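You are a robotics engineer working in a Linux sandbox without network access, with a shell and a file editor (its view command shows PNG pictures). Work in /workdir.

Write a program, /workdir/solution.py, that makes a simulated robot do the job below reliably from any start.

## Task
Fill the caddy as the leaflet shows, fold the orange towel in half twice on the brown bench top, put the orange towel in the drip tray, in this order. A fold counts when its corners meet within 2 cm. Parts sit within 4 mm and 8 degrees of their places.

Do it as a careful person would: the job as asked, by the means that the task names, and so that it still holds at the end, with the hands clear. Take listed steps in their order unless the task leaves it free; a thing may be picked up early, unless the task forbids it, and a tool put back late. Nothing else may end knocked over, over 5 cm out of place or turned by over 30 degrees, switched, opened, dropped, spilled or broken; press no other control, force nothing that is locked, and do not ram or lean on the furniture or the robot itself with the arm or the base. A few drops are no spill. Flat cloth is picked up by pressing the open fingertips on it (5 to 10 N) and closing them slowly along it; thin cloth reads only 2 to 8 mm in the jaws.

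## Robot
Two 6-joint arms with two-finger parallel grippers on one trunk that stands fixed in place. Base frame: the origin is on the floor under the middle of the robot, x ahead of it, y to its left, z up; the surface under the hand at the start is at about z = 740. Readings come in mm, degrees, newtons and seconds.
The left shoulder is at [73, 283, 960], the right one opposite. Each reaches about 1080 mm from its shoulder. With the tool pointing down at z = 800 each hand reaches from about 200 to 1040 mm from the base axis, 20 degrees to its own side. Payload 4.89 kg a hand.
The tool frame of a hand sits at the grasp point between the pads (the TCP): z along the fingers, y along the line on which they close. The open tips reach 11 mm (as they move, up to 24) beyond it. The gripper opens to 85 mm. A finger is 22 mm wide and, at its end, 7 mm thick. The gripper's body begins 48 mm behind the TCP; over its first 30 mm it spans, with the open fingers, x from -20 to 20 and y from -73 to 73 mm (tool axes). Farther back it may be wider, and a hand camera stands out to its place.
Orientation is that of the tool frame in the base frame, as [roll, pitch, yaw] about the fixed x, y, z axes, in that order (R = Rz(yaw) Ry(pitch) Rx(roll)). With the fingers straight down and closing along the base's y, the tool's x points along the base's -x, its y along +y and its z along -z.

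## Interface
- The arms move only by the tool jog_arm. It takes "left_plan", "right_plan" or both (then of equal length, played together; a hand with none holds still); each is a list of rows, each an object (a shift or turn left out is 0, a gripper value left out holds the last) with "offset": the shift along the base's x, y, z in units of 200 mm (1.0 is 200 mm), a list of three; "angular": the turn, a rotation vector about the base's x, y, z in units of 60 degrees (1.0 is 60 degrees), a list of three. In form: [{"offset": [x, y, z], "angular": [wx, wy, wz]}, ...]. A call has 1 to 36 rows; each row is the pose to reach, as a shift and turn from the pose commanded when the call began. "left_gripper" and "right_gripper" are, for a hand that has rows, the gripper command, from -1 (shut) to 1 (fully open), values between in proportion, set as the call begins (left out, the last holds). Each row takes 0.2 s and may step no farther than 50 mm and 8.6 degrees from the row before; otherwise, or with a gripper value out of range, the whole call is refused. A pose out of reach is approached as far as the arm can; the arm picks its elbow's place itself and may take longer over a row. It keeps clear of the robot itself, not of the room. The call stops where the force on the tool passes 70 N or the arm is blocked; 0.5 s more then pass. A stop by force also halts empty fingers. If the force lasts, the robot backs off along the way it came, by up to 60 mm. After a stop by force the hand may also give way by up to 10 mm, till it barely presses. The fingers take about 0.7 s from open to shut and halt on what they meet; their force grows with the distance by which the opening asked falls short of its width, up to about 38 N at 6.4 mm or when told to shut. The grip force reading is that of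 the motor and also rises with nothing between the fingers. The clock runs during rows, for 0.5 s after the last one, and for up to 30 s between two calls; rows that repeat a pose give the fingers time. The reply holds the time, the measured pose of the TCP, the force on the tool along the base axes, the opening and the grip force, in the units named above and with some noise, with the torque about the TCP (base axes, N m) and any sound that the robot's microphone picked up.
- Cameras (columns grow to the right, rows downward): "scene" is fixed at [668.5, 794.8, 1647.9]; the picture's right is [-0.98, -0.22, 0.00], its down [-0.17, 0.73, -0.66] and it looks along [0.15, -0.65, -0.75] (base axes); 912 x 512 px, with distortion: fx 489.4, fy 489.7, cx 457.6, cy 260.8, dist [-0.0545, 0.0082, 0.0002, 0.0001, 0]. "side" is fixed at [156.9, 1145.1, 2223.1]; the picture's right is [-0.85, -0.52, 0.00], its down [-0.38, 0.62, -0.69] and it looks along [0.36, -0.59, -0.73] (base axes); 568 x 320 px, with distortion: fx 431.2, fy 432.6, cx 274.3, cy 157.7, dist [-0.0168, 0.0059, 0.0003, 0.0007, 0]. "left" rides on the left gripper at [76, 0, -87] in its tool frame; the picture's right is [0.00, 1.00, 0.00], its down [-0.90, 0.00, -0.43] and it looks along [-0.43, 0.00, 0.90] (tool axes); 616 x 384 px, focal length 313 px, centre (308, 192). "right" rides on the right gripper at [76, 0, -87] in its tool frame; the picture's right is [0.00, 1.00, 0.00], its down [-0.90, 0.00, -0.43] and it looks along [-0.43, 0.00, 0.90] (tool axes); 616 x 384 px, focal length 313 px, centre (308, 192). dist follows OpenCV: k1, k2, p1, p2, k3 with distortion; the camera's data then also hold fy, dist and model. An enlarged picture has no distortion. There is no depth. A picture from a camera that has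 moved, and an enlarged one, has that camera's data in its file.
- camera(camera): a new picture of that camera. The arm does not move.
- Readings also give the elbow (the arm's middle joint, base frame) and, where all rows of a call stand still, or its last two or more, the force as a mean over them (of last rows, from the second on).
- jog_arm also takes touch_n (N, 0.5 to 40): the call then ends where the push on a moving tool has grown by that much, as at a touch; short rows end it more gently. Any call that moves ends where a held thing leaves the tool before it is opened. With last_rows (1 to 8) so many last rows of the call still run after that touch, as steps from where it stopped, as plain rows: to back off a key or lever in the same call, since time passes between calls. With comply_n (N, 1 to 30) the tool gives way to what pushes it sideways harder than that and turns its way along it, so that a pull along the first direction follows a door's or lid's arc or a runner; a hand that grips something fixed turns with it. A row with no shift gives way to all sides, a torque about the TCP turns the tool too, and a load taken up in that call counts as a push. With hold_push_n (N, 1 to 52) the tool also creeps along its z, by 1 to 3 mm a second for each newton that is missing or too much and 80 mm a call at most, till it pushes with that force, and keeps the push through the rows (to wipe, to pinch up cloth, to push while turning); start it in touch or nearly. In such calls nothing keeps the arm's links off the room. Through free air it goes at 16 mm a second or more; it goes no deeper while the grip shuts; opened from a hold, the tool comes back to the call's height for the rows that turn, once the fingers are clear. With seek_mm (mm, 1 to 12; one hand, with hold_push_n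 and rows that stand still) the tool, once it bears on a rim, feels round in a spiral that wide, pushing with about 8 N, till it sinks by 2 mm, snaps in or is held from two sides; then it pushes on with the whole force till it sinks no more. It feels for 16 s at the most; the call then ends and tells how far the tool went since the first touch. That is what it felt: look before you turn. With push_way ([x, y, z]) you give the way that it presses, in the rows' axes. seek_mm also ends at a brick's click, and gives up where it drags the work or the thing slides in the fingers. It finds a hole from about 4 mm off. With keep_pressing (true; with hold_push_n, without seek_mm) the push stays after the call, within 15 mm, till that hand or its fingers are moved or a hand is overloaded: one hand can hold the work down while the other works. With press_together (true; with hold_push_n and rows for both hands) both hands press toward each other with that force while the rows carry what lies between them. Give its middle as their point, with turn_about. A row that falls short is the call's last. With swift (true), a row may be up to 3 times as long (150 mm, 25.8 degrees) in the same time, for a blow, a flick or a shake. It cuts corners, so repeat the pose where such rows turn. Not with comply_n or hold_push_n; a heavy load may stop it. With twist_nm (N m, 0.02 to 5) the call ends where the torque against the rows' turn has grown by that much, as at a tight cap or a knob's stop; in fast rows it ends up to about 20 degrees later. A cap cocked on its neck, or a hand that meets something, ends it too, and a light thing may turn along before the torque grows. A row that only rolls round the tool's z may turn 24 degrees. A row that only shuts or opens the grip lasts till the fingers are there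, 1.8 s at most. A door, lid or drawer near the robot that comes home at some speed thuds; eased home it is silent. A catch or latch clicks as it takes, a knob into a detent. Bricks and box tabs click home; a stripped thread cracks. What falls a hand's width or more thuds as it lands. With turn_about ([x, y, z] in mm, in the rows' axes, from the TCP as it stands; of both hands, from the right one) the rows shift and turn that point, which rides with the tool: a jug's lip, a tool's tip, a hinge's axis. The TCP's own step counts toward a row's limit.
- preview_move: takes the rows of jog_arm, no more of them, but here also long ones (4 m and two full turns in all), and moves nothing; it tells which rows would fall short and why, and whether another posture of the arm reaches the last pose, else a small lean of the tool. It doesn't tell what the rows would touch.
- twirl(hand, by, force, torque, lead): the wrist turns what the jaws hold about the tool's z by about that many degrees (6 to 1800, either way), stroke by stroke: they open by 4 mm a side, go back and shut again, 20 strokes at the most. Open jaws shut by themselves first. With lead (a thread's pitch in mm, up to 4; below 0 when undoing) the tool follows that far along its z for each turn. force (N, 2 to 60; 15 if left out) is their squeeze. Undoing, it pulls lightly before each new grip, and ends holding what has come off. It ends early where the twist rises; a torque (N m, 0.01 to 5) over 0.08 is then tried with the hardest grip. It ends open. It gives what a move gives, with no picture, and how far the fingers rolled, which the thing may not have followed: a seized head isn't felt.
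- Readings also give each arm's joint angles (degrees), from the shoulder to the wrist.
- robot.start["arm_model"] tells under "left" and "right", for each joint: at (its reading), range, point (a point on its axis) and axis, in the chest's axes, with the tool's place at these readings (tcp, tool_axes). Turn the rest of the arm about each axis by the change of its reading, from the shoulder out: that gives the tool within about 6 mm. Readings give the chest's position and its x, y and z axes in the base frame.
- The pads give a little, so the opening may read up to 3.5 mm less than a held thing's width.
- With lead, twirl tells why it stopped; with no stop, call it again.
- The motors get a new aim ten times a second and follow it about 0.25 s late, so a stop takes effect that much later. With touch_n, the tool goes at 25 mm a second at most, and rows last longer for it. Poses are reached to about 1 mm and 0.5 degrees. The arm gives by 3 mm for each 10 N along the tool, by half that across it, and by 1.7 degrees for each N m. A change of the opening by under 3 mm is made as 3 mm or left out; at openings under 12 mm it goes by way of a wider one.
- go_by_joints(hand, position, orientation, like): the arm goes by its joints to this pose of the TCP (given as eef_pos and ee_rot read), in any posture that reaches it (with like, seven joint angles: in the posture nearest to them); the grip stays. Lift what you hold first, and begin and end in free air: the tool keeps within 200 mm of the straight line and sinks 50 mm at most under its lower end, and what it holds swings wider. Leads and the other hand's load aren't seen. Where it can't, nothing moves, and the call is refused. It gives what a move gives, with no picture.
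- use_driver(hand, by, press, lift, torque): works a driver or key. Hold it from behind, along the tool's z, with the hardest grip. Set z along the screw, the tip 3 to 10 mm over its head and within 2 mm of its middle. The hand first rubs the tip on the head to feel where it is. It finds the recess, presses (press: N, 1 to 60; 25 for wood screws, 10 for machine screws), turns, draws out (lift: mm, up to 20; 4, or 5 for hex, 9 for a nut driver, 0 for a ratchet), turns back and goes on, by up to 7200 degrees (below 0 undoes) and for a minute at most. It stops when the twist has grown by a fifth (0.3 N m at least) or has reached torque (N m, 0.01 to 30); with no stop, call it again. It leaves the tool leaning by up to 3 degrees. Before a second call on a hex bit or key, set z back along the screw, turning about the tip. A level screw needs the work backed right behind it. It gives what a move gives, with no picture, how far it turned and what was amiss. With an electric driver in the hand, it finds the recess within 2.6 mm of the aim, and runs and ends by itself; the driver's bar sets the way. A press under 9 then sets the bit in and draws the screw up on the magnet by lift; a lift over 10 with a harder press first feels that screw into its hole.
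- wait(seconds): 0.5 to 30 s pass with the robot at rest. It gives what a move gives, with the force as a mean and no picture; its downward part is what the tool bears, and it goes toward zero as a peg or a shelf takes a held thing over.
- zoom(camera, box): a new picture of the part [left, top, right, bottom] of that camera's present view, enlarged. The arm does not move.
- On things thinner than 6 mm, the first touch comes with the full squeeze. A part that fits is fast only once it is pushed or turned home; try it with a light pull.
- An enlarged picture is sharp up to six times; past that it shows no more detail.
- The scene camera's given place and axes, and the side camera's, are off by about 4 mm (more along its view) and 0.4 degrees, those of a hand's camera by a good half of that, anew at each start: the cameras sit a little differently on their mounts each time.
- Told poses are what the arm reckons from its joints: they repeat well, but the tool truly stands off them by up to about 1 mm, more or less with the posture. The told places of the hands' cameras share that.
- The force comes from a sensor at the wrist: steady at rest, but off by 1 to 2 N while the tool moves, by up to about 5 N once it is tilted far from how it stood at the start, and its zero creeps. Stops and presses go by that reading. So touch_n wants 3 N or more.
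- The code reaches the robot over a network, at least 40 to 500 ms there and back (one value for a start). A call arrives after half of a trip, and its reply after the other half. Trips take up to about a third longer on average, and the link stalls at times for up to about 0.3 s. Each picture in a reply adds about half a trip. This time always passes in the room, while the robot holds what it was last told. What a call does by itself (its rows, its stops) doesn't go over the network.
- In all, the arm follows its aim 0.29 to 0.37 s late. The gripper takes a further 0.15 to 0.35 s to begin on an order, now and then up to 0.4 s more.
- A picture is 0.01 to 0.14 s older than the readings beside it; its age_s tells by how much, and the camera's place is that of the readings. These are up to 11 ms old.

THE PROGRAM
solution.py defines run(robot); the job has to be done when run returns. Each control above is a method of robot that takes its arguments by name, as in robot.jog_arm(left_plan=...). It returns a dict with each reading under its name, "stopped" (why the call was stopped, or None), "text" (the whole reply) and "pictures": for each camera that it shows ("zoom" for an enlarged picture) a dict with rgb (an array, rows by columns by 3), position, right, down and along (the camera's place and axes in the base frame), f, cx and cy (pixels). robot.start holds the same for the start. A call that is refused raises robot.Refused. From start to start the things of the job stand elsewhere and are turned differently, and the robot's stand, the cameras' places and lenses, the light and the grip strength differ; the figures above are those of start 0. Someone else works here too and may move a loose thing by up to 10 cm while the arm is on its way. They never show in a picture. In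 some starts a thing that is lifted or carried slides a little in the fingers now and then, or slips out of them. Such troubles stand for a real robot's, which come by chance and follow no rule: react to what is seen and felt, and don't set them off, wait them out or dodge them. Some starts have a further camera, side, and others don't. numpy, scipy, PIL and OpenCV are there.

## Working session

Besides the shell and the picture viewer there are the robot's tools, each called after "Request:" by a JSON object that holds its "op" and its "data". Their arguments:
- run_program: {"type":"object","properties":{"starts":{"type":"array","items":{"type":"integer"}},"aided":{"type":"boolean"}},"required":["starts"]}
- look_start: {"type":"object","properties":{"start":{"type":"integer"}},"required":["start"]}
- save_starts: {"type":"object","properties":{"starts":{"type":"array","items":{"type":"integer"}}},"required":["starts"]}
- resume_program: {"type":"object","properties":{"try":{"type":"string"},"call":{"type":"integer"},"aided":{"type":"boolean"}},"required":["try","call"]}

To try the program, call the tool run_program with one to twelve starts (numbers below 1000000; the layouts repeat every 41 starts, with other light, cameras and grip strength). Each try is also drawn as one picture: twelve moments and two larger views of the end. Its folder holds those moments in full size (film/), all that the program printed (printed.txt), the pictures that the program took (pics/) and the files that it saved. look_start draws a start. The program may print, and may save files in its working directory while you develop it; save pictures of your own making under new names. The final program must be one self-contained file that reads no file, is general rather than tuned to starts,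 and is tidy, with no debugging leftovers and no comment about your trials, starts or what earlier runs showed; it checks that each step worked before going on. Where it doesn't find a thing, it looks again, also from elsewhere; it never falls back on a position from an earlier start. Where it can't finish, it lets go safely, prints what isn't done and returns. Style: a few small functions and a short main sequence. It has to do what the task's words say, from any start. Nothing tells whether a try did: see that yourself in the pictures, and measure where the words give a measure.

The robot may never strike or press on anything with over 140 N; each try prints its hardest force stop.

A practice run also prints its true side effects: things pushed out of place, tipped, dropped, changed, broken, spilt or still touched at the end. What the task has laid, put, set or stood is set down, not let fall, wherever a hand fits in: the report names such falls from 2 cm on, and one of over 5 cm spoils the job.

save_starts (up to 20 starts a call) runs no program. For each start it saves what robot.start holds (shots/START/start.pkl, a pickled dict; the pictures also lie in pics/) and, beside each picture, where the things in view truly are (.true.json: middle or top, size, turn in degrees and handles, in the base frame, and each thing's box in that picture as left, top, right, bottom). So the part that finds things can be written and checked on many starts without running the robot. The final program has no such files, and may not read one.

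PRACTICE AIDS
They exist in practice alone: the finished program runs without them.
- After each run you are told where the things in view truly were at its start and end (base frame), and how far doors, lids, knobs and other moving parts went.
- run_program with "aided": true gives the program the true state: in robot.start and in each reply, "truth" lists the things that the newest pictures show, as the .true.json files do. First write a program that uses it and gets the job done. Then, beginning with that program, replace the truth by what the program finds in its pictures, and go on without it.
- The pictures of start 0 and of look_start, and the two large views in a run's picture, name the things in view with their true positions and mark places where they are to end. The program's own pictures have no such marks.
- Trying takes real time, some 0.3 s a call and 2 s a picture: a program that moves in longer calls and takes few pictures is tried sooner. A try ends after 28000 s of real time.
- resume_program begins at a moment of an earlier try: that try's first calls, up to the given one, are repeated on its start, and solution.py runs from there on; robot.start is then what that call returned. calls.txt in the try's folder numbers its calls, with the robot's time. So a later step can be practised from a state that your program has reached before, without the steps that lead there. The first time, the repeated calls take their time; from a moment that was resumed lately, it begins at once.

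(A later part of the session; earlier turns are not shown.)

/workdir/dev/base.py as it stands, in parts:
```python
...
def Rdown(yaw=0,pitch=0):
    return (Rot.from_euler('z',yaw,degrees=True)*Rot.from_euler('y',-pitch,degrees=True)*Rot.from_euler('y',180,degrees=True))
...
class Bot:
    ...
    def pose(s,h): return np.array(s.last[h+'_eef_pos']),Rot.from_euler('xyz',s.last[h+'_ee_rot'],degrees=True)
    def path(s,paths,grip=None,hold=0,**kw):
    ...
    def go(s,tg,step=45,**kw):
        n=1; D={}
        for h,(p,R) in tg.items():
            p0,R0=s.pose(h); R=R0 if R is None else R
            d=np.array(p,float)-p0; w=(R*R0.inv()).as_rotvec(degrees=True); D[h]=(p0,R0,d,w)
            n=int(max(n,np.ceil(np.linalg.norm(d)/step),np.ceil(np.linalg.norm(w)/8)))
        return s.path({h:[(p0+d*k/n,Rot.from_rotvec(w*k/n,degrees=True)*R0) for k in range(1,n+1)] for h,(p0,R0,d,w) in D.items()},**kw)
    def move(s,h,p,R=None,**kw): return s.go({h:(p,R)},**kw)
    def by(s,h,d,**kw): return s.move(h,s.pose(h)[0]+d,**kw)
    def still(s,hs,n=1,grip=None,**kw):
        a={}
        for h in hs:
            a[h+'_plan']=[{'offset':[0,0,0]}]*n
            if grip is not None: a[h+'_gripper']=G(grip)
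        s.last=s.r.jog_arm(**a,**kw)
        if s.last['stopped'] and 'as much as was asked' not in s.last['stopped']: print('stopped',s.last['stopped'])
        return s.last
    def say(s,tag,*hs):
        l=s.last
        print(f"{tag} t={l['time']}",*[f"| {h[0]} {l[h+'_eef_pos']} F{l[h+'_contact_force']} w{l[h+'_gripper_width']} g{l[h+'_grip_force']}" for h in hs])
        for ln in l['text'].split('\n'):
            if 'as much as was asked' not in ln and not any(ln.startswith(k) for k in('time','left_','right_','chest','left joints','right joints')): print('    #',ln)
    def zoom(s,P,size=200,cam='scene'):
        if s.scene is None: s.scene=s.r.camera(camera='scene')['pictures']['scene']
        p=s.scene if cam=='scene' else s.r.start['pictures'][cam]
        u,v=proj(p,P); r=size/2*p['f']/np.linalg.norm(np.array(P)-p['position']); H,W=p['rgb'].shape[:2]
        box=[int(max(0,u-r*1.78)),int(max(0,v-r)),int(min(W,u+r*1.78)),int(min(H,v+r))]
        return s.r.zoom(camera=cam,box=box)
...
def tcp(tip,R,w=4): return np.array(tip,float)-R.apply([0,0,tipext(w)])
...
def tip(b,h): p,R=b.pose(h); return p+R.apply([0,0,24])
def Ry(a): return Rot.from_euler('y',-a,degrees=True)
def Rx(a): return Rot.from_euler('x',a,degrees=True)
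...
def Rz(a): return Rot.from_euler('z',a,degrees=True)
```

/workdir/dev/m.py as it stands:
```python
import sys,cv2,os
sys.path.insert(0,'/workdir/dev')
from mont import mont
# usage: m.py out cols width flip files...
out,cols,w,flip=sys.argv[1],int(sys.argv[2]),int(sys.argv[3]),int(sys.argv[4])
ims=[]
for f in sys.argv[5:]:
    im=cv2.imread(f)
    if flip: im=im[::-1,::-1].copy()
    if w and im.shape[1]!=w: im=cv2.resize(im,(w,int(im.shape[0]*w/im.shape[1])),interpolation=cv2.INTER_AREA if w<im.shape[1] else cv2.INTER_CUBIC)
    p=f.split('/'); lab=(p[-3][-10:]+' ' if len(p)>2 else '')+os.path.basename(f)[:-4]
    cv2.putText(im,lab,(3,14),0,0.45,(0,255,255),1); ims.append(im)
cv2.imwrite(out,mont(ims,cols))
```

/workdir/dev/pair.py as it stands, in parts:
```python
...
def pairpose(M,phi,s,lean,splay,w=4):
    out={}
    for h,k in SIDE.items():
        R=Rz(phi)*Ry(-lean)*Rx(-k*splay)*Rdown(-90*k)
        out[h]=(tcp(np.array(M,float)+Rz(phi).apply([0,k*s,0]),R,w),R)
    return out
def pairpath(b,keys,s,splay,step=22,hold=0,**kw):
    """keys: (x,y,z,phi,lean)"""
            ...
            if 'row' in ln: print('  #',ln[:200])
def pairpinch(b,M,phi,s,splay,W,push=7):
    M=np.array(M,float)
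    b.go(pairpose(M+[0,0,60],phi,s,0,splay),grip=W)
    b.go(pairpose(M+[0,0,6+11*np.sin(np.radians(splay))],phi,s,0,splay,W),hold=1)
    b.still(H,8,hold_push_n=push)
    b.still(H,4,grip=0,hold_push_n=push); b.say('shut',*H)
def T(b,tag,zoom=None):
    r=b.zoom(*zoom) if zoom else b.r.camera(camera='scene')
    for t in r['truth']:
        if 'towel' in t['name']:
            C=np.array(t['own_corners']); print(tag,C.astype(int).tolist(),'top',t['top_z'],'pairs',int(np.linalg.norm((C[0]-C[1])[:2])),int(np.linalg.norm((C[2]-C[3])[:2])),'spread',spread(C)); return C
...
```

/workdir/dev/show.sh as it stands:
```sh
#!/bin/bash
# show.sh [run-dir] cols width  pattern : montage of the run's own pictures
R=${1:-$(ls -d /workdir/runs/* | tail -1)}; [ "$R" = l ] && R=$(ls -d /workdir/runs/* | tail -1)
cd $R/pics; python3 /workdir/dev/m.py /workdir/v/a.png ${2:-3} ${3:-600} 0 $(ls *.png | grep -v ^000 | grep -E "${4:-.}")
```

View /workdir/v/a.png

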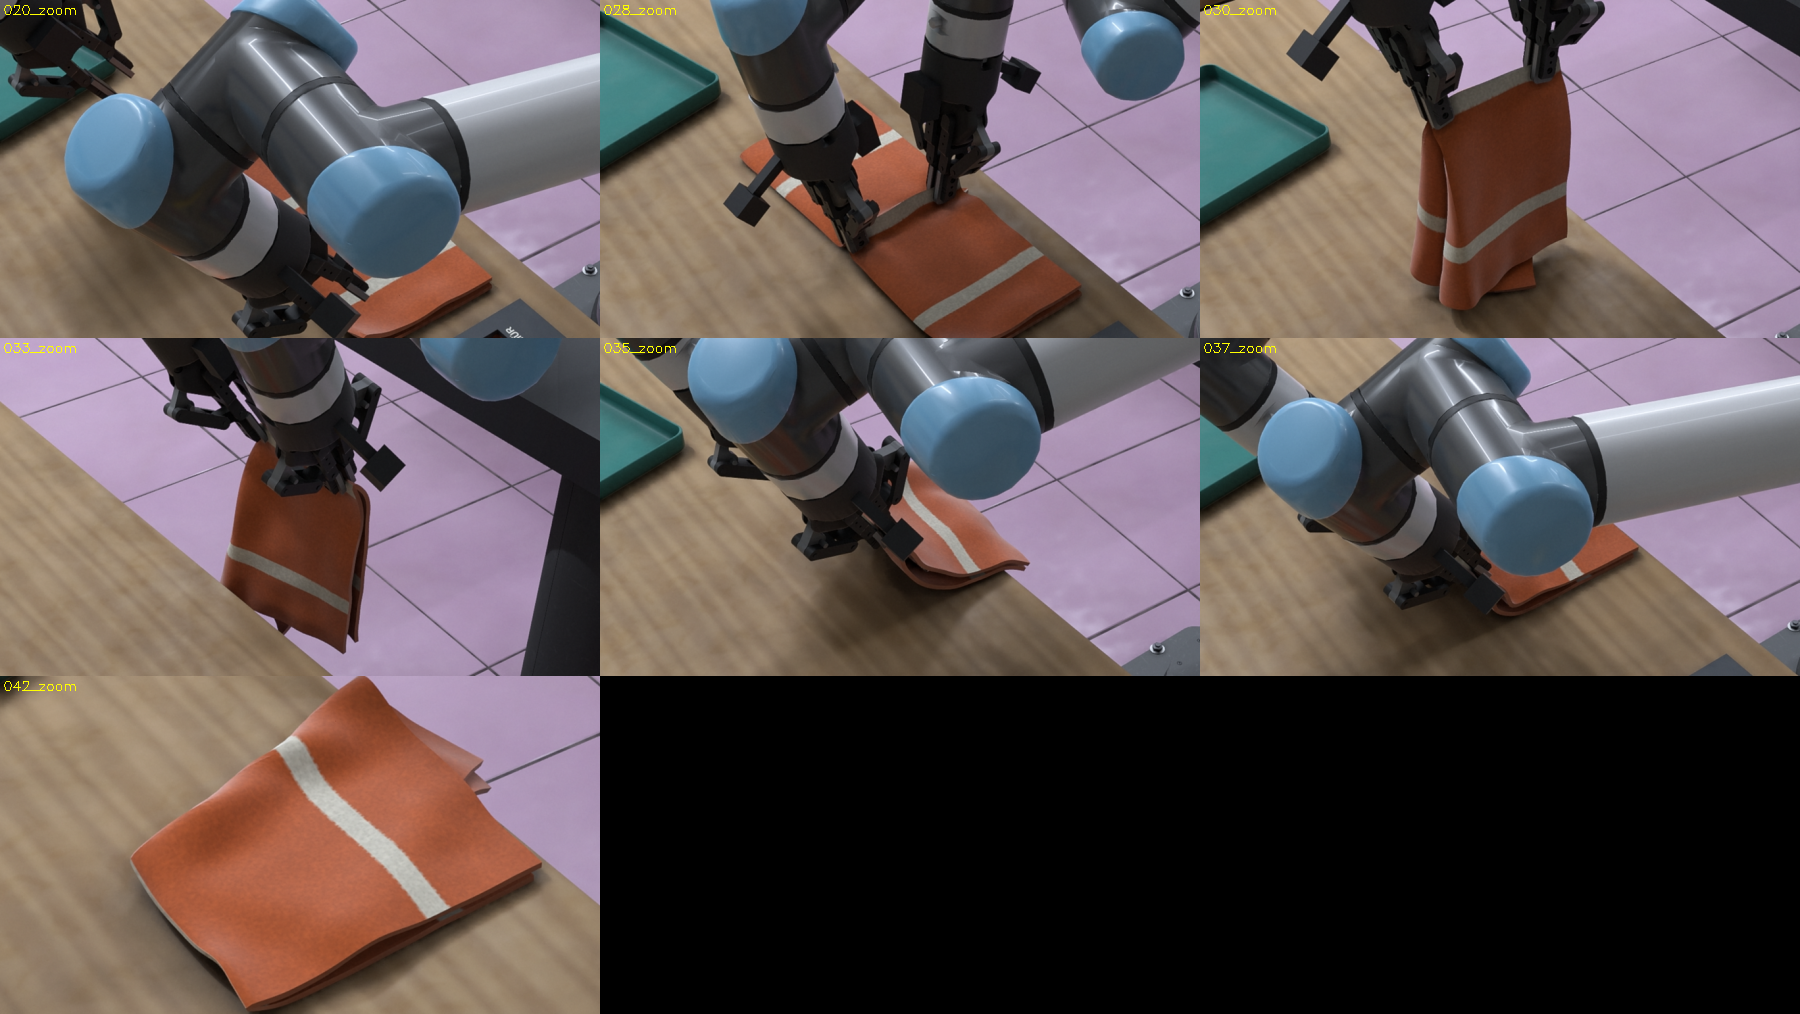

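```bash
cd /workdir && grep -n "" runs/019_start12/calls.txt | sed -n 14,24p | cut -c1-150; cat >> dev/pair.py <<'EOF'
def fold2(b,C,xe=810,ye=-15,splay=8,W=60,off=0,near=26,far=20,push=9,show=True,l2=22):
    A,B=(C[0]+C[1])/2,(C[2]+C[3])/2; phi=np.degrees(np.arctan2(B[1]-A[1],B[0]-A[0])); u=Rz(phi).apply([1,0,0])
    M=(A+B)/2+Rz(phi).apply([off,-(near+146-far)/2,2]); s=(146-near-far)/2
    b.go({'left':([600,150,900],Rdown(-45)),'right':([750,-150,900],Rdown(135))})
    pairpinch(b,M,phi,s,splay,W,push)
    Z=lambda tag,*z: T(b,tag,z) if show else None
    Z('shut',[690,-15,790],330)
    pairpath(b,[[*M,phi,0],[M[0],M[1],955,phi,0]],s,splay,hold=1); Z('up',[690,-15,850],330)
    pairpath(b,[[M[0],M[1],955,phi,0],[520,ye,955,0,15],[520,ye,885,0,30]],s,splay,hold=3); Z('front',[520,-15,820],330)
    pairpath(b,[[520,ye,885,0,30],[595,ye,880,0,30],[xe-100,ye,830,0,30],[xe,ye,757,0,l2]],s,splay); Z('down',[700,-15,790],330)
    b.still(H,3,grip=26)
    b.go({h:(b.pose(h)[0]+[0,0,60],None) for h in H},step=15)
    b.go({'left':([650,300,950],Rdown(-45)),'right':([650,-300,950],Rdown(45))})
    return T(b,'fold2',([710,-15,760],200))
EOF
cat dev/base.py dev/pair.py > solution.py; cat >> solution.py <<'EOF'
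def run(robot):
    b=Bot(robot)
    C=T(b,'f1'); C=fold2(b,C)
EOF
```

```text
14:14 30.1 s jog_arm
15:15 31.9 s jog_arm
16:16 32.0 s zoom
17:17 34.8 s jog_arm
18:18 36.9 s jog_arm
19:19 38.2 s jog_arm
20:20 41.5 s jog_arm
21:21 44.9 s jog_arm
22:22 45.0 s zoom
23:23 48.0 s jog_arm
24:24 48.1 s zoom
```

Request:
{"op": "resume_program", "data": {"try": "019_start12", "call": 15, "aided": true}}

```text
start 12: the program crashed; ended at 47 s after 11 calls; force stops 0; side effects: wj towel is still touched; picture: runs/020_start12/film.png
truly, at the start (base frame, mm): mains filter middle [935.0, 248.0, 767.0], turned -50.0 degrees; grease tub middle [850.0, 507.0, 759.0], turned -89.0 degrees; blanking cap middle [845.0, 281.0, 750.0], turned -83.0 degrees; door catch middle [937.0, 321.0, 754.0], turned -82.0 degrees; sealed bearing middle [843.0, 349.0, 747.0], turned -67.0 degrees; thermostat middle [1050.0, 487.0, 755.0], turned -91.0 degrees; tape reel middle [989.0, 395.0, 748.0], turned -101.0 degrees; motor brush middle [840.0, 449.0, 754.0], turned -99.0 degrees; orange towel middle [805.0, -15.0, 744.0], its own corners [[671.0, -225.0, 743.0], [944.0, -225.0, 743.0], [953.0, 192.0, 743.0], [657.0, 194.0, 744.0]], 99% lying open; brown bench top top [960.0, 0.0, 740.0], turned -90.0 degrees; drip top [898.0, -391.0, 744.0], turned -77.0 degrees; spares caddy middle [710.0, 370.0, 748.0], turned -90.0 degrees; drip tray middle [898.0, -391.0, 752.0], turned -77.0 degrees
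truly, at the end (base frame, mm): mains filter middle [935.0, 248.0, 767.0], turned -50.0 degrees; grease tub middle [850.0, 507.0, 759.0], turned -89.0 degrees; blanking cap middle [845.0, 281.0, 750.0], turned -83.0 degrees; door catch middle [937.0, 321.0, 754.0], turned -82.0 degrees; sealed bearing middle [843.0, 349.0, 747.0], turned -67.0 degrees; thermostat middle [1050.0, 487.0, 755.0], turned -91.0 degrees; tape reel middle [989.0, 395.0, 748.0], turned -101.0 degrees; motor brush middle [840.0, 449.0, 754.0], turned -99.0 degrees; orange towel middle [696.0, -7.0, 748.0], its own corners [[636.0, -193.0, 749.0], [636.0, -191.0, 743.0], [625.0, 175.0, 744.0], [623.0, 170.0, 750.0]], 44% lying open; brown bench top top [960.0, 0.0, 740.0], turned -90.0 degrees; drip top [898.0, -391.0, 744.0], turned -77.0 degrees; spares caddy middle [710.0, 370.0, 748.0], turned -90.0 degrees; drip tray middle [898.0, -391.0, 752.0], turned -77.0 degrees
f1 [[634, -220, 749], [634, -218, 743], [632, 200, 744], [630, 197, 750]] top 764.0 pairs 2 3 spread 420.0
stopped stopped in row 6 (left hand): the arm was blocked (arm near the other arm); the commanded pose is now the measured one
shut t=44.4 | l [657.1, 0.1, 770.9] F[0.4, -0.9, 9.8] w9.9 g19.0 | r [757.4, -16.9, 769.7] F[-1.0, 0.0, 8.6] w12.5 g18.6
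    # the right forearm leant on something, up to 15 N
    # stops so far: 1
shut [[629, -195, 749], [629, -193, 743], [625, 175, 744], [623, 170, 750]] top 769.0 pairs 2 5 spread 370.0
  # left hand out of reach, approached as far as the arm can: row 1 (row 1: the arm would meet the other arm; short by 20.0 mm and 3.0 degrees)
up [[636, -193, 749], [636, -191, 743], [625, 175, 744], [623, 170, 750]] top 781.0 pairs 2 5 spread 368.2
Traceback (most recent call last):
  File "solution.py", line 215, in run
    C=T(b,'f1'); C=fold2(b,C)
                   ~~~~~^^^^^
  File "solution.py", line 207, in fold2
    pairpath(b,[[M[0],M[1],955,phi,0],[520,ye,955,0,15],[520,ye,885,0,30]],s,splay,hold=3); Z('front',[520,-15,820],330)
    ~~~~~~~~^^^^^^^^^^^^^^^^^^^^^^^^^^^^^^^^^^^^^^^^^^^^^^^^^^^^^^^^^^^^^^^^^^^^^^^^^^^^^^
  File "solution.py", line 153, in pairpath
    b.path({h:[p[h] for p in P] for h in H},hold=hold if i+30>=len(rows) else 0,**kw)
    ~~~~~~^^^^^^^^^^^^^^^^^^^^^^^^^^^^^^^^^^^^^^^^^^^^^^^^^^^^^^^^^^^^^^^^^^^^^^^^^^^
  File "solution.py", line 20, in path
    s.last=s.r.jog_arm(**a,**kw)
           ~~~~~~~~~~~^^^^^^^^^^
Refused: row 1 steps farther than a row can; nothing moved
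```

```bash
cd /workdir && bash dev/show.sh l 3 600 zoom
```

```text
(no output)
```

View /workdir/v/a.png

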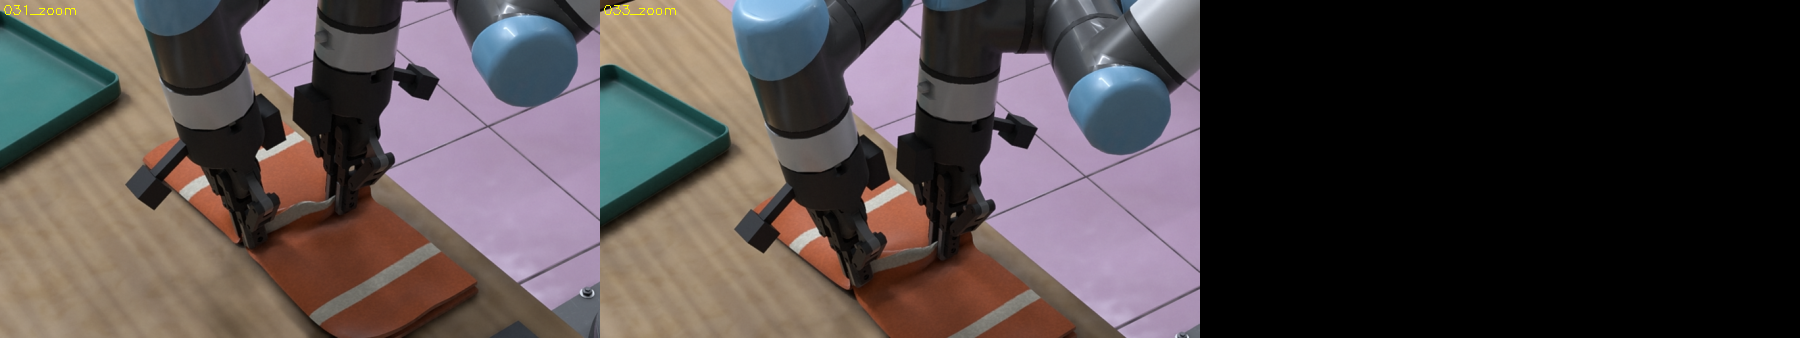

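```bash
cd /workdir && python3 - <<'EOF'
import pickle
s=pickle.load(open('shots/0/start.pkl','rb'))
import pprint
pprint.pprint(s['arm_model'],width=200,compact=True)
for i in (0,1,2,3,4,5):
    s=pickle.load(open(f'shots/{i}/start.pkl','rb')); print([ (k,s[k]) for k in s if 'chest' in k], s['left_eef_pos'], s['left_joint angles'])
EOF
```

```text
{'left': {'at': [-5.36, 14.75, 0.0, 96.18, 110.95, 89.98, -5.36],
          'axis': [[0.0, 0.0, -1.0], [-0.0934, 0.9956, 0.0], [0.0, 0.0, 0.0], [-0.0934, 0.9956, 0.0], [0.0934, -0.9956, 0.0], [0.9956, 0.0934, 0.0003], [-0.0004, 0.0003, 1.0]],
          'point': [[60.0, 420.0, 0.0], [72.9, 282.6, 0.0], [72.9, 282.6, 0.0], [168.4, 423.1, 411.0], [532.9, 457.3, 271.0], [544.8, 330.9, 271.0], [644.4, 340.2, 171.0]],
          'range': [[-170.0, 170.0], [-95.0, 112.0], [0.0, 0.0], [2.0, 164.0], [-66.0, 273.0], [-170.0, 170.0], [-175.0, 175.0]],
          'slides': [False, False, False, False, False, False, False],
          'tcp': [644.4, 340.1, 29.0],
          'tool_axes': [[-1.0, 0.0, -0.0004], [0.0, 1.0, -0.0003], [0.0004, -0.0003, -1.0]]},
 'right': {'at': [9.19, 14.36, 0.0, 91.87, 106.31, 90.03, 9.29],
           'axis': [[0.0, 0.0, 1.0], [-0.1597, 0.9872, 0.0], [0.0, 0.0, 0.0], [-0.1597, 0.9872, 0.0], [0.1597, -0.9872, 0.0], [-0.9872, -0.1597, -0.0013], [0.0014, -0.0002, -1.0]],
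           'point': [[60.0, -420.0, 0.0], [38.0, -283.8, 0.0], [38.0, -283.8, 0.0], [163.0, -396.3, 411.7], [534.5, -336.2, 302.1], [514.2, -210.8, 302.1], [613.1, -194.9, 202.2]],
           'range': [[-170.0, 170.0], [-95.0, 112.0], [0.0, 0.0], [2.0, 164.0], [-66.0, 273.0], [-170.0, 170.0], [-175.0, 175.0]],
           'slides': [False, False, False, False, False, False, False],
           'tcp': [613.3, -194.9, 60.2],
           'tool_axes': [[-1.0, 0.0018, -0.0014], [0.0018, 1.0, -0.0002], [0.0014, -0.0002, -1.0]]}}
[('chest position', [0.0, -0.0, 960.2]), ('chest axes', [[1.0, -0.0004, 0.0], [0.0004, 1.0, 0.0], [0.0, 0.0, 1.0]])] [644.6, 339.9, 989.0] [-5.4, 14.7, 0.0, 96.2, 110.9, 90.0, -5.4]
[('chest position', [0.0, -0.0, 960.0]), ('chest axes', [[1.0, -0.0004, 0.0], [0.0004, 1.0, 0.0], [0.0, 0.0, 1.0]])] [535.4, 325.3, 1068.2] [-4.8, -2.6, 0.0, 103.5, 101.0, 90.0, -4.8]
[('chest position', [-0.0, 0.0, 959.9]), ('chest axes', [[1.0, -0.0004, 0.0], [0.0004, 1.0, 0.0], [0.0, 0.0, 1.0]])] [605.5, 355.8, 988.8] [-7.5, 9.4, 0.0, 102.9, 112.3, 90.0, -7.5]
[('chest position', [0.1, -0.0, 960.2]), ('chest axes', [[1.0, -0.0004, 0.0], [0.0004, 1.0, 0.0], [0.0, 0.0, 1.0]])] [550.1, 261.8, 1080.4] [2.8, 1.3, 0.0, 97.8, 99.2, 90.0, 2.8]
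[('chest position', [0.0, 0.1, 960.1]), ('chest axes', [[1.0, -0.0004, 0.0], [0.0004, 1.0, 0.0], [0.0, 0.0, 1.0]])] [564.0, 349.6, 1003.6] [-7.3, 3.3, 0.0, 107.4, 110.7, 90.0, -7.4]
[('chest position', [-0.1, 0.1, 960.0]), ('chest axes', [[1.0, -0.0004, 0.0], [0.0004, 1.0, 0.0], [0.0, 0.0, 1.0]])] [665.8, 424.9, 1031.5] [-13.3, 15.1, 0.0, 89.2, 104.3, 90.0, -13.3]
```

```bash
cd /workdir && cat > dev/kin.py <<'EOF'
import numpy as np,pickle
from scipy.spatial.transform import Rotation as Rot
from scipy.optimize import least_squares
AM=pickle.load(open('/workdir/shots/0/start.pkl','rb'))['arm_model']; J=[0,1,3,4,5,6]
def fk(h,q):
    m=AM[h]; R=np.eye(3); t=np.zeros(3); pts=[]; axs=[]
    for k,j in enumerate(J):
        a=np.array(m['axis'][j]); p=np.array(m['point'][j])+[0,0,960]
        pts.append(R@p+t); axs.append(R@a)
        r=Rot.from_rotvec(a/np.linalg.norm(a)*(q[k]-m['at'][j]),degrees=True).as_matrix()
        t=R@(p-r@p)+t; R=R@r
    return R@(np.array(m['tcp'])+[0,0,960])+t,R@np.array(m['tool_axes']).T,pts,axs
def home(h): return np.array([AM[h]['at'][j] for j in J])
def ik(h,p,R,q0=None):
    q0=home(h) if q0 is None else q0; rg=np.array([AM[h]['range'][j] for j in J])
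    def f(q):
        P,M,_,_=fk(h,q); return np.r_[P-p,3*Rot.from_matrix(M@R.as_matrix().T).as_rotvec(degrees=True)]
    r=least_squares(f,np.clip(q0,rg[:,0]+.01,rg[:,1]-.01),bounds=(rg[:,0],rg[:,1])); return r.x,np.linalg.norm(r.fun)
def caps(h,q):
    P,M,p,a=fk(h,q); n=p[1]-p[0]; n/=np.linalg.norm(n)
    w1=p[3]; w2=p[4]; w3=p[5]; d23=(w3-w2)/np.linalg.norm(w3-w2); z=M[:,2]
    return dict(upper=(p[1],p[2]+n*131,55),fore=(p[2],p[3],42),w1=(w1-n*30,w2,42),w2=(w2-d23*50,w3,42),w3=(w3-z*50,P-z*80,42),cam=(P+M@[76,0,-87],P+M@[76,0,-100],22))
def segd(a,b,c,d):
    t=np.linspace(0,1,15)[:,None]; return np.min(np.linalg.norm((a+(b-a)*t)[:,None]-(c+(d-c)*t)[None],axis=2))
def clear(ql,qr):
    A,B=caps('left',ql),caps('right',qr)
    return min((round(segd(a[0],a[1],b[0],b[1])-a[2]-b[2]),k,l) for k,a in A.items() for l,b in B.items())
def check(poses,tag=''):
    q={h:ik(h,*poses[h]) for h in poses}
    print(tag,*[f"{h[0]} {np.round(q[h][0]).astype(int).tolist()} err {q[h][1]:.0f}" for h in q],clear(q['left'][0],q['right'][0]) if len(q)==2 else '')
EOF
cat dev/base.py dev/pair.py dev/kin.py > /tmp/t.py; cat >> /tmp/t.py <<'EOF'
check(pairpose([705,-10,745],90,54,0,12),'019')
check(pairpose([707,-10,745],90,50,0,8),'020')
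for phi in(90,75,60):
  for sp in (8,12,16):
    check(pairpose([750,-10,745],phi,50,0,sp),f'{phi} {sp}')
for sp in (8,12):
  check(pairpose([750,-10,955],75,50,0,sp),f'up {sp}')
  check(pairpose([630,-10,955],40,50,8,sp),f'mid {sp}')
  check(pairpose([520,-15,885],0,50,30,sp),f'front {sp}')
  check(pairpose([810,-15,757],0,50,22,sp),f'end {sp}')
  check(pairpose([810,15,757],0,50,22,sp),f'end {sp}')
EOF
python3 /tmp/t.py
```

```text
019 l [27, 44, 90, 146, 96, 27] err 0 r [17, 64, 45, 94, 80, 175] err 68 (78, 'w3', 'w3')
020 l [27, 45, 87, 139, 94, 26] err 0 r [17, 60, 52, 102, 81, 175] err 70 (45, 'w3', 'w2')
90 8 l [25, 49, 79, 135, 93, 25] err 0 r [16, 67, 38, 95, 81, 175] err 68 (42, 'w3', 'w2')
90 12 l [26, 48, 82, 142, 95, 25] err 0 r [16, 72, 28, 86, 81, 175] err 66 (69, 'w3', 'w3')
90 16 l [26, 48, 85, 148, 97, 25] err 0 r [16, 79, 12, 74, 80, 175] err 64 (83, 'w3', 'w3')
75 8 l [23, 48, 81, 137, 91, 8] err 0 r [18, 64, 44, 101, 86, -148] err 0 (29, 'w3', 'w2')
75 12 l [24, 47, 85, 144, 92, 8] err 0 r [17, 67, 38, 95, 84, -149] err 0 (59, 'w3', 'w2')
75 16 l [24, 47, 88, 151, 92, 8] err 0 r [16, 71, 30, 87, 82, -150] err 0 (73, 'w3', 'w3')
60 8 l [22, 48, 82, 138, 89, -8] err 0 r [17, 62, 50, 106, 84, -134] err 0 (44, 'w3', 'w2')
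60 12 l [21, 47, 86, 145, 88, -9] err 0 r [16, 63, 46, 101, 81, -135] err 0 (59, 'w3', 'w3')
60 16 l [21, 46, 90, 152, 88, -9] err 0 r [15, 65, 42, 96, 79, -136] err 0 (73, 'w3', 'w3')
up 8 l [23, 35, 71, 113, 91, 8] err 0 r [18, 60, 21, 75, 86, -148] err 0 (29, 'w3', 'w2')
mid 8 l [20, 22, 89, 114, 79, -29] err 0 r [19, 37, 63, 90, 85, -111] err 0 (45, 'w3', 'w3')
front 8 l [19, 32, 82, 88, 73, -73] err 0 r [17, 30, 85, 89, 74, -75] err 0 (45, 'w3', 'w3')
end 8 l [14, 83, 3, 67, 77, -77] err 0 r [12, 76, 19, 74, 78, -79] err 0 (45, 'w3', 'w3')
end 8 l [12, 76, 19, 74, 78, -79] err 0 r [14, 83, 3, 67, 77, -77] err 0 (45, 'w3', 'w3')
up 12 l [24, 33, 75, 120, 92, 8] err 0 r [17, 70, 2, 61, 84, -149] err 0 (58, 'w3', 'w2')
mid 12 l [19, 21, 93, 120, 77, -29] err 0 r [18, 37, 62, 88, 82, -112] err 0 (59, 'w3', 'w3')
front 12 l [18, 31, 85, 90, 70, -74] err 0 r [15, 29, 87, 90, 71, -76] err 0 (59, 'w3', 'w3')
end 12 l [13, 77, 17, 75, 74, -78] err 0 r [11, 73, 25, 78, 74, -79] err 0 (59, 'w3', 'w3')
end 12 l [11, 73, 25, 78, 74, -79] err 0 r [13, 77, 17, 75, 74, -78] err 0 (59, 'w3', 'w3')
```

```bash
cd /workdir && python3 - <<'EOF'
s=open('dev/kin.py').read()
s=s.replace("q0=home(h) if q0 is None else q0;","q0=guess(h,p,R) if q0 is None else q0;")
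s+='''
def guess(h,p,R):
    q=home(h).copy(); x=R.apply([-1,0,0]); y=R.apply([0,1,0]); yaw=np.degrees(np.arctan2(x[1]-y[0],x[0]+y[1]))
    q[5]=((q[0]+yaw if h=='left' else 17-yaw)+180)%360-180
    return q
'''
open('dev/kin.py','w').write(s)
s=open('dev/pair.py').read()
s=s.replace("R=Rz(phi)*Ry(-lean)*Rx(-k*splay)*Rdown(-90*k)","R=Rz(phi)*Ry(-lean)*Rx(-k*(splay[h] if isinstance(splay,dict) else splay))*Rdown(-90*k)")
open('dev/pair.py','w').write(s)
EOF
cat dev/base.py dev/pair.py dev/kin.py > /tmp/t.py; cat >> /tmp/t.py <<'EOF'
check(pairpose([705,-10,745],90,54,0,12),'019')
check(pairpose([707,-10,805],90,50,0,8),'020')
for phi,x in((90,700),(75,730),(65,750)):
  for sl,sr in ((14,14),(22,6),(26,6),(18,12)):
    sp=dict(left=sl,right=sr)
    check(pairpose([x,-10,745],phi,50,0,sp),f'{phi} {sl} {sr}')
    check(pairpose([x-60,-10,955],phi,50,0,sp),f'   up')
EOF
python3 /tmp/t.py
```

```text
019 l [27, 44, 90, 146, 96, 27] err 0 r [20, 63, 46, 98, 86, -161] err 0 (54, 'w3', 'w2')
020 l [27, 40, 85, 133, 94, 26] err 0 r [20, 57, 50, 99, 87, -160] err 0 (17, 'w3', 'w2')
90 14 14 l [28, 44, 92, 149, 96, 27] err 0 r [20, 63, 45, 95, 85, -161] err 0 (63, 'w3', 'w1')
   up l [31, 23, 91, 126, 97, 30] err 0 r [21, 46, 47, 80, 85, -160] err 0 (64, 'w3', 'w2')
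90 22 6 l [29, 44, 97, 160, 101, 28] err 0 r [20, 58, 57, 109, 88, -160] err 0 (57, 'w3', 'w1')
   up l [32, 21, 97, 137, 102, 30] err 0 r [22, 40, 57, 92, 88, -158] err 0 (59, 'w3', 'w1')
90 26 6 l [30, 45, 99, 166, 103, 28] err 0 r [20, 58, 57, 109, 88, -160] err 0 (72, 'w3', 'w1')
   up l [33, 21, 100, 143, 104, 30] err 0 r [22, 40, 57, 92, 88, -158] err 0 (73, 'w3', 'w1')
90 18 12 l [29, 44, 94, 155, 99, 27] err 0 r [20, 62, 49, 99, 86, -161] err 0 (69, 'w3', 'w1')
   up l [31, 22, 94, 132, 99, 30] err 0 r [21, 45, 50, 83, 86, -159] err 0 (70, 'w3', 'w1')
75 14 14 l [24, 45, 90, 149, 92, 9] err 0 r [17, 65, 42, 95, 83, -149] err 0 (66, 'w3', 'w3')
   up l [27, 24, 90, 128, 93, 11] err 0 r [18, 48, 44, 80, 82, -147] err 0 (66, 'w3', 'w3')
75 22 6 l [25, 45, 96, 163, 94, 9] err 0 r [18, 60, 52, 108, 87, -147] err 0 (66, 'w3', 'w3')
   up l [27, 22, 97, 141, 95, 11] err 0 r [20, 43, 54, 92, 87, -145] err 0 (66, 'w3', 'w3')
75 26 6 l [25, 46, 98, 169, 94, 9] err 0 r [18, 60, 52, 108, 87, -147] err 0 (73, 'w3', 'w3')
   up l [28, 21, 100, 147, 96, 11] err 0 r [20, 43, 54, 92, 87, -145] err 0 (73, 'w3', 'w3')
75 18 12 l [25, 45, 93, 156, 93, 9] err 0 r [17, 64, 45, 98, 84, -148] err 0 (70, 'w3', 'w3')
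   up l [27, 23, 94, 134, 94, 11] err 0 r [19, 46, 47, 83, 83, -147] err 0 (70, 'w3', 'w3')
65 14 14 l [22, 47, 88, 148, 89, -3] err 0 r [16, 66, 41, 96, 81, -140] err 0 (66, 'w3', 'w3')
   up l [24, 25, 88, 127, 90, -1] err 0 r [17, 48, 44, 81, 81, -139] err 0 (66, 'w3', 'w3')
65 22 6 l [22, 46, 94, 162, 89, -3] err 0 r [17, 62, 50, 107, 86, -138] err 0 (66, 'w3', 'w3')
   up l [24, 23, 96, 141, 90, -1] err 0 r [19, 44, 52, 91, 86, -137] err 0 (66, 'w3', 'w3')
65 26 6 l [22, 46, 97, 169, 89, -3] err 0 r [17, 62, 50, 107, 86, -138] err 0 (73, 'w3', 'w3')
   up l [24, 22, 99, 147, 90, -1] err 0 r [19, 44, 52, 91, 86, -137] err 0 (73, 'w3', 'w3')
65 18 12 l [22, 46, 91, 155, 89, -3] err 0 r [16, 65, 43, 99, 82, -140] err 0 (70, 'w3', 'w3')
   up l [24, 24, 92, 134, 90, -1] err 0 r [17, 47, 46, 84, 82, -138] err 0 (70, 'w3', 'w3')
```

```bash
cd /workdir && cat dev/base.py dev/pair.py > solution.py; cat >> solution.py <<'EOF'
def run(robot):
    b=Bot(robot)
    C=T(b,'f1'); C=fold2(b,C,splay=14,near=28,xe=800,l2=20)
EOF
```

```text
(no output)
```

Request:
{"op": "resume_program", "data": {"try": "019_start12", "call": 15, "aided": true}}

```text
start 12: the program ran to its end; ended at 64 s after 18 calls; force stops 0; side effects: none; picture: runs/021_start12/film.png
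truly, at the start (base frame, mm): mains filter middle [935.0, 248.0, 767.0], turned -50.0 degrees; grease tub middle [850.0, 507.0, 759.0], turned -89.0 degrees; blanking cap middle [845.0, 281.0, 750.0], turned -83.0 degrees; door catch middle [937.0, 321.0, 754.0], turned -82.0 degrees; sealed bearing middle [843.0, 349.0, 747.0], turned -67.0 degrees; thermostat middle [1050.0, 487.0, 755.0], turned -91.0 degrees; tape reel middle [989.0, 395.0, 748.0], turned -101.0 degrees; motor brush middle [840.0, 449.0, 754.0], turned -99.0 degrees; orange towel middle [805.0, -15.0, 744.0], its own corners [[671.0, -225.0, 743.0], [944.0, -225.0, 743.0], [953.0, 192.0, 743.0], [657.0, 194.0, 744.0]], 99% lying open; brown bench top top [960.0, 0.0, 740.0], turned -90.0 degrees; drip top [898.0, -391.0, 744.0], turned -77.0 degrees; spares caddy middle [710.0, 370.0, 748.0], turned -90.0 degrees; drip tray middle [898.0, -391.0, 752.0], turned -77.0 degrees
truly, at the end (base frame, mm): mains filter middle [935.0, 248.0, 767.0], turned -50.0 degrees; grease tub middle [850.0, 507.0, 759.0], turned -89.0 degrees; blanking cap middle [845.0, 281.0, 750.0], turned -83.0 degrees; door catch middle [937.0, 321.0, 754.0], turned -82.0 degrees; sealed bearing middle [843.0, 349.0, 747.0], turned -67.0 degrees; thermostat middle [1050.0, 487.0, 755.0], turned -91.0 degrees; tape reel middle [989.0, 395.0, 748.0], turned -101.0 degrees; motor brush middle [840.0, 449.0, 754.0], turned -99.0 degrees; orange towel middle [714.0, 3.0, 752.0], its own corners [[621.0, 75.0, 757.0], [604.0, 60.0, 749.0], [608.0, 64.0, 743.0], [629.0, 77.0, 743.0]], 26% lying open; brown bench top top [960.0, 0.0, 740.0], turned -90.0 degrees; drip top [898.0, -391.0, 744.0], turned -77.0 degrees; spares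 caddy middle [710.0, 370.0, 748.0], turned -90.0 degrees; drip tray middle [898.0, -391.0, 752.0], turned -77.0 degrees
f1 [[634, -220, 749], [634, -218, 743], [632, 200, 744], [630, 197, 750]] top 764.0 pairs 2 3 spread 420.0
shut t=44.5 | l [658.6, -10.7, 771.9] F[-0.1, -0.8, 10.6] w11.5 g18.1 | r [760.8, -8.6, 769.1] F[-0.8, 0.5, 10.1] w8.0 g18.7
shut [[631, -190, 749], [635, -195, 743], [631, 172, 743], [628, 165, 750]] top 774.0 pairs 6 7 spread 367.0
up [[612, -30, 773], [624, -22, 753], [626, -8, 753], [624, -2, 770]] top 970.0 pairs 14 6 spread 30.5
front [[496, 82, 712], [501, 69, 689], [511, 71, 688], [518, 78, 706]] top 904.0 pairs 13 9 spread 22.4
down [[622, 76, 757], [604, 60, 749], [608, 65, 743], [629, 77, 743]] top 780.0 pairs 24 24 spread 30.2
fold2 [[621, 75, 757], [604, 60, 749], [608, 64, 743], [629, 77, 743]] top 780.0 pairs 22 24 spread 30.2
```

```bash
cd /workdir && bash dev/show.sh l 3 600 zoom
```

```text
(no output)
```

View /workdir/v/a.png

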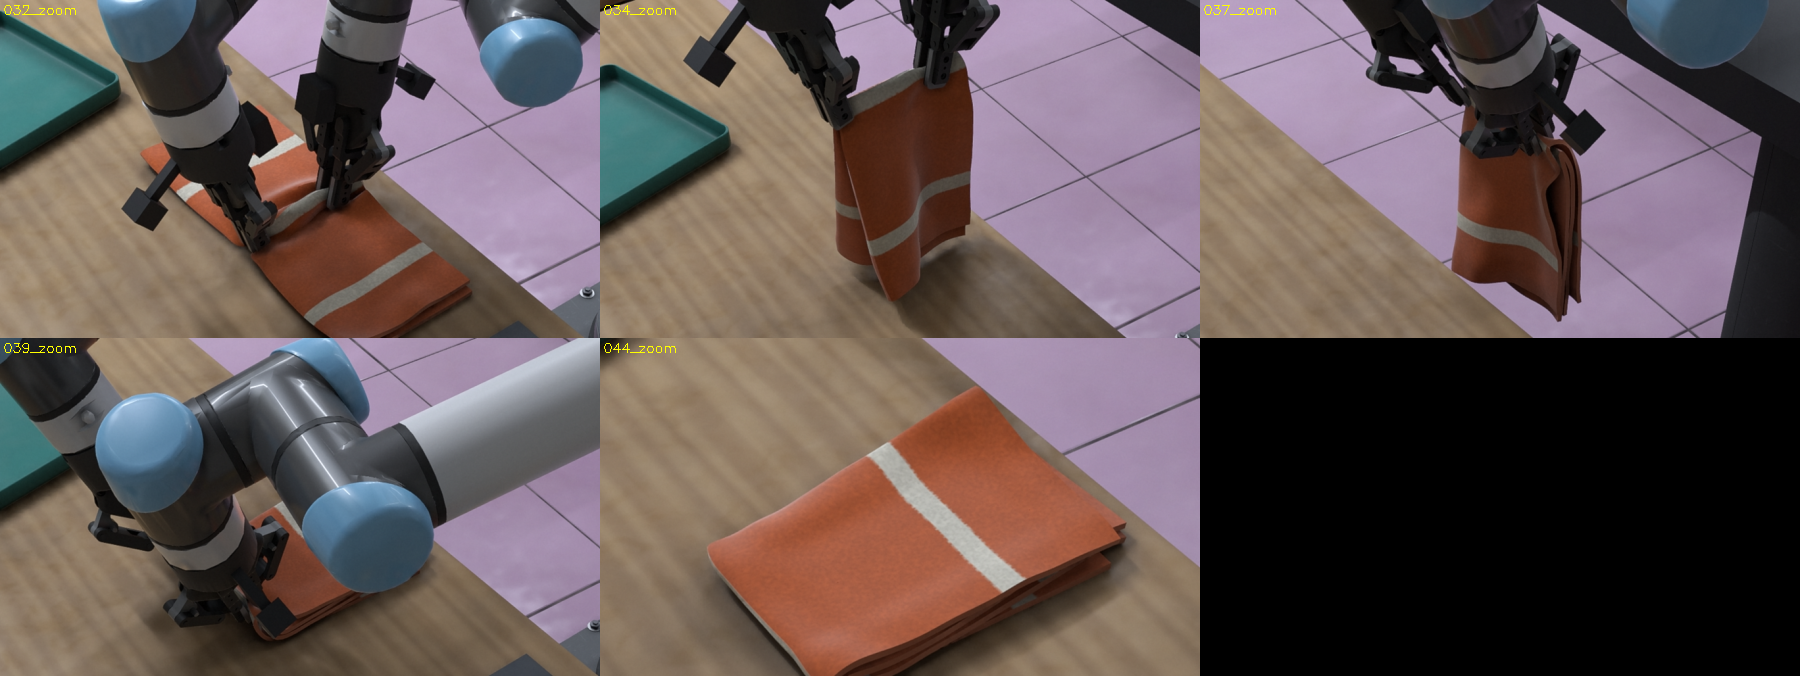

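```bash
cd /workdir && pip list 2>/dev/null | head -30; python3 - <<'EOF'
s=open('dev/pair.py').read()
s=s.replace("def pairpinch(b,M,phi,s,splay,W,push=7):","def pairpinch(b,M,phi,s,splay,W,push=7,shut=0):")
s=s.replace("b.still(H,4,grip=0,hold_push_n=push); b.say('shut',*H)","b.still(H,7 if shut else 4,grip=shut,hold_push_n=push); b.say('shut',*H)")
s=s.replace("push=9,show=True,l2=22):","push=9,show=True,l2=22,shut=0):").replace("pairpinch(b,M,phi,s,splay,W,push)\n","pairpinch(b,M,phi,s,splay,W,push,shut)\n")
s=s.replace("Z('shut',[690,-15,790],330)","Z('shut',[690,-15,770],150)").replace("b.still(H,3,grip=26)","b.still(H,3,grip=max(26,shut+14))")
s=s.replace("    return T(b,'fold2',([710,-15,760],200))","    b.zoom([780,60,755],100)\n    return T(b,'fold2',([710,-15,750],220))")
open('dev/pair.py','w').write(s)
EOF
cat dev/base.py dev/pair.py > solution.py; cat >> solution.py <<'EOF'
def run(robot):
    b=Bot(robot)
    C=T(b,'f1'); C=fold2(b,C,splay=14,near=28,xe=800,l2=20,W=80,shut=18)
EOF
```

```text
(no output)
```

Request:
{"op": "resume_program", "data": {"try": "019_start12", "call": 15, "aided": true}}

```text
start 12: the program ran to its end; ended at 65 s after 19 calls; force stops 0; side effects: none; picture: runs/022_start12/film.png
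truly, at the start (base frame, mm): mains filter middle [935.0, 248.0, 767.0], turned -50.0 degrees; grease tub middle [850.0, 507.0, 759.0], turned -89.0 degrees; blanking cap middle [845.0, 281.0, 750.0], turned -83.0 degrees; door catch middle [937.0, 321.0, 754.0], turned -82.0 degrees; sealed bearing middle [843.0, 349.0, 747.0], turned -67.0 degrees; thermostat middle [1050.0, 487.0, 755.0], turned -91.0 degrees; tape reel middle [989.0, 395.0, 748.0], turned -101.0 degrees; motor brush middle [840.0, 449.0, 754.0], turned -99.0 degrees; orange towel middle [805.0, -15.0, 744.0], its own corners [[671.0, -225.0, 743.0], [944.0, -225.0, 743.0], [953.0, 192.0, 743.0], [657.0, 194.0, 744.0]], 99% lying open; brown bench top top [960.0, 0.0, 740.0], turned -90.0 degrees; drip top [898.0, -391.0, 744.0], turned -77.0 degrees; spares caddy middle [710.0, 370.0, 748.0], turned -90.0 degrees; drip tray middle [898.0, -391.0, 752.0], turned -77.0 degrees
truly, at the end (base frame, mm): mains filter middle [935.0, 248.0, 767.0], turned -50.0 degrees; grease tub middle [850.0, 507.0, 759.0], turned -89.0 degrees; blanking cap middle [845.0, 281.0, 750.0], turned -83.0 degrees; door catch middle [937.0, 321.0, 754.0], turned -82.0 degrees; sealed bearing middle [843.0, 349.0, 747.0], turned -67.0 degrees; thermostat middle [1050.0, 487.0, 755.0], turned -91.0 degrees; tape reel middle [989.0, 395.0, 748.0], turned -101.0 degrees; motor brush middle [840.0, 449.0, 754.0], turned -99.0 degrees; orange towel middle [714.0, -7.0, 752.0], its own corners [[614.0, 60.0, 757.0], [601.0, 44.0, 750.0], [604.0, 50.0, 743.0], [623.0, 57.0, 743.0]], 27% lying open; brown bench top top [960.0, 0.0, 740.0], turned -90.0 degrees; drip top [898.0, -391.0, 744.0], turned -77.0 degrees; spares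 caddy middle [710.0, 370.0, 748.0], turned -90.0 degrees; drip tray middle [898.0, -391.0, 752.0], turned -77.0 degrees
f1 [[634, -220, 749], [634, -218, 743], [632, 200, 744], [630, 197, 750]] top 764.0 pairs 2 3 spread 420.0
shut t=45.0 | l [659.9, -10.1, 771.2] F[1.9, 0.9, 8.7] w20.0 g4.8 | r [760.7, -9.6, 768.9] F[-1.5, 0.5, 10.0] w18.9 g2.0
shut [[632, -193, 749], [632, -191, 743], [626, 166, 744], [624, 163, 750]] top 779.0 pairs 2 3 spread 359.1
up [[631, -17, 772], [640, -7, 758], [640, 2, 756], [633, 5, 771]] top 979.0 pairs 13 7 spread 22.1
front [[500, 65, 709], [506, 51, 690], [527, 54, 687], [530, 59, 703]] top 910.0 pairs 15 5 spread 30.6
down [[614, 61, 757], [601, 44, 750], [604, 50, 743], [623, 57, 743]] top 776.0 pairs 21 20 spread 25.6
fold2 [[614, 60, 757], [601, 44, 750], [604, 50, 743], [623, 57, 743]] top 775.0 pairs 20 20 spread 25.6
```

```bash
cd /workdir && bash dev/show.sh l 3 600 zoom
```

```text
(no output)
```

View /workdir/v/a.png

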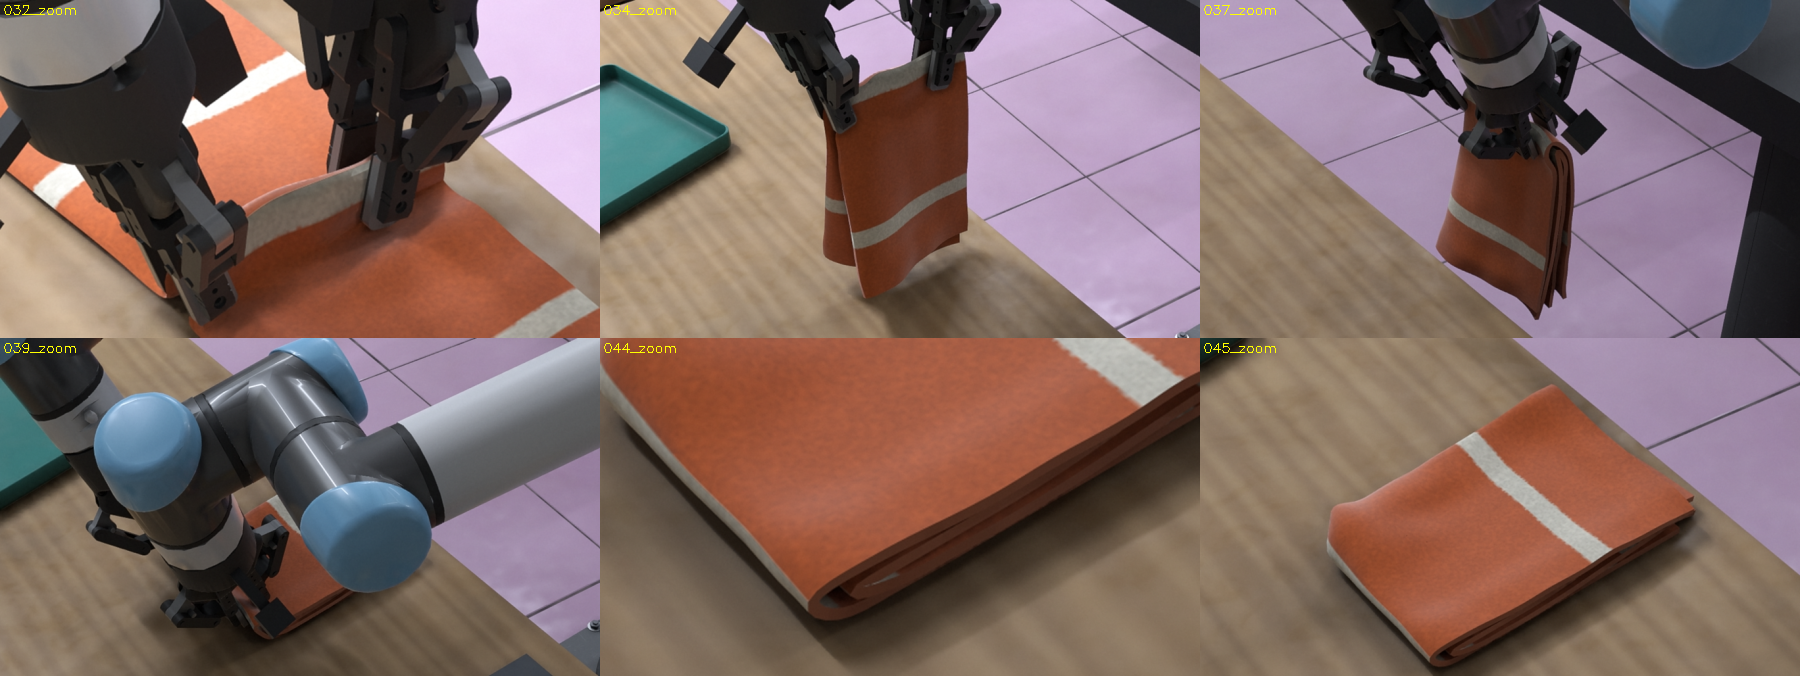

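```bash
cd /workdir && cat >> dev/pair.py <<'EOF'
def endfold(b,C,W=56,shut=15,DX=62,END=70,lean=52,push=9,H0=140,zend=775):
    h='right'; R=Rdown()
    b.go({'left':([600,450,1000],Rdown()),'right':([700,100,900],R)})
    P=(C[2]+C[3])/2+[DX,-W/2-11,2]
    b.move(h,tcp(P+[0,0,50],R),R,grip=W); b.move(h,tcp(P+[0,0,6],R,W),R,hold=1)
    b.still([h],8,hold_push_n=push); b.still([h],7 if shut else 4,grip=shut,hold_push_n=push); b.say('shut',h)
    C=T(b,'shut',([700,150,760],150))
    S={h:tip(b,h)}; E={h:np.array([S[h][0],C[0][1]+END,zend])}
    def pt(f):
        a=np.pi*f; Rr=Rx(lean*f)*R
        return tcp(S[h]+(E[h]-S[h])*(1-np.cos(a))/2+[0,0,H0*np.sin(a)],Rr),Rr
    for f0,f1 in((0,.6),(.6,1)):
        b.path({h:[pt(f) for f in np.linspace(f0,f1,15)[1:]]}); T(b,f1,([700,-80,790],260))
    b.still([h],3,grip=shut+22); T(b,'open',([700,-150,760],150))
    b.by(h,[0,-60,30],step=10)
    b.move(h,[620,-300,950],Rdown(),grip=85)
    return T(b,'fold2',([700,-115,750],220))
EOF
cat dev/base.py dev/pair.py > solution.py; cat >> solution.py <<'EOF'
def run(robot):
    b=Bot(robot)
    C=T(b,'f1'); C=endfold(b,C)
EOF
```

```text
(no output)
```

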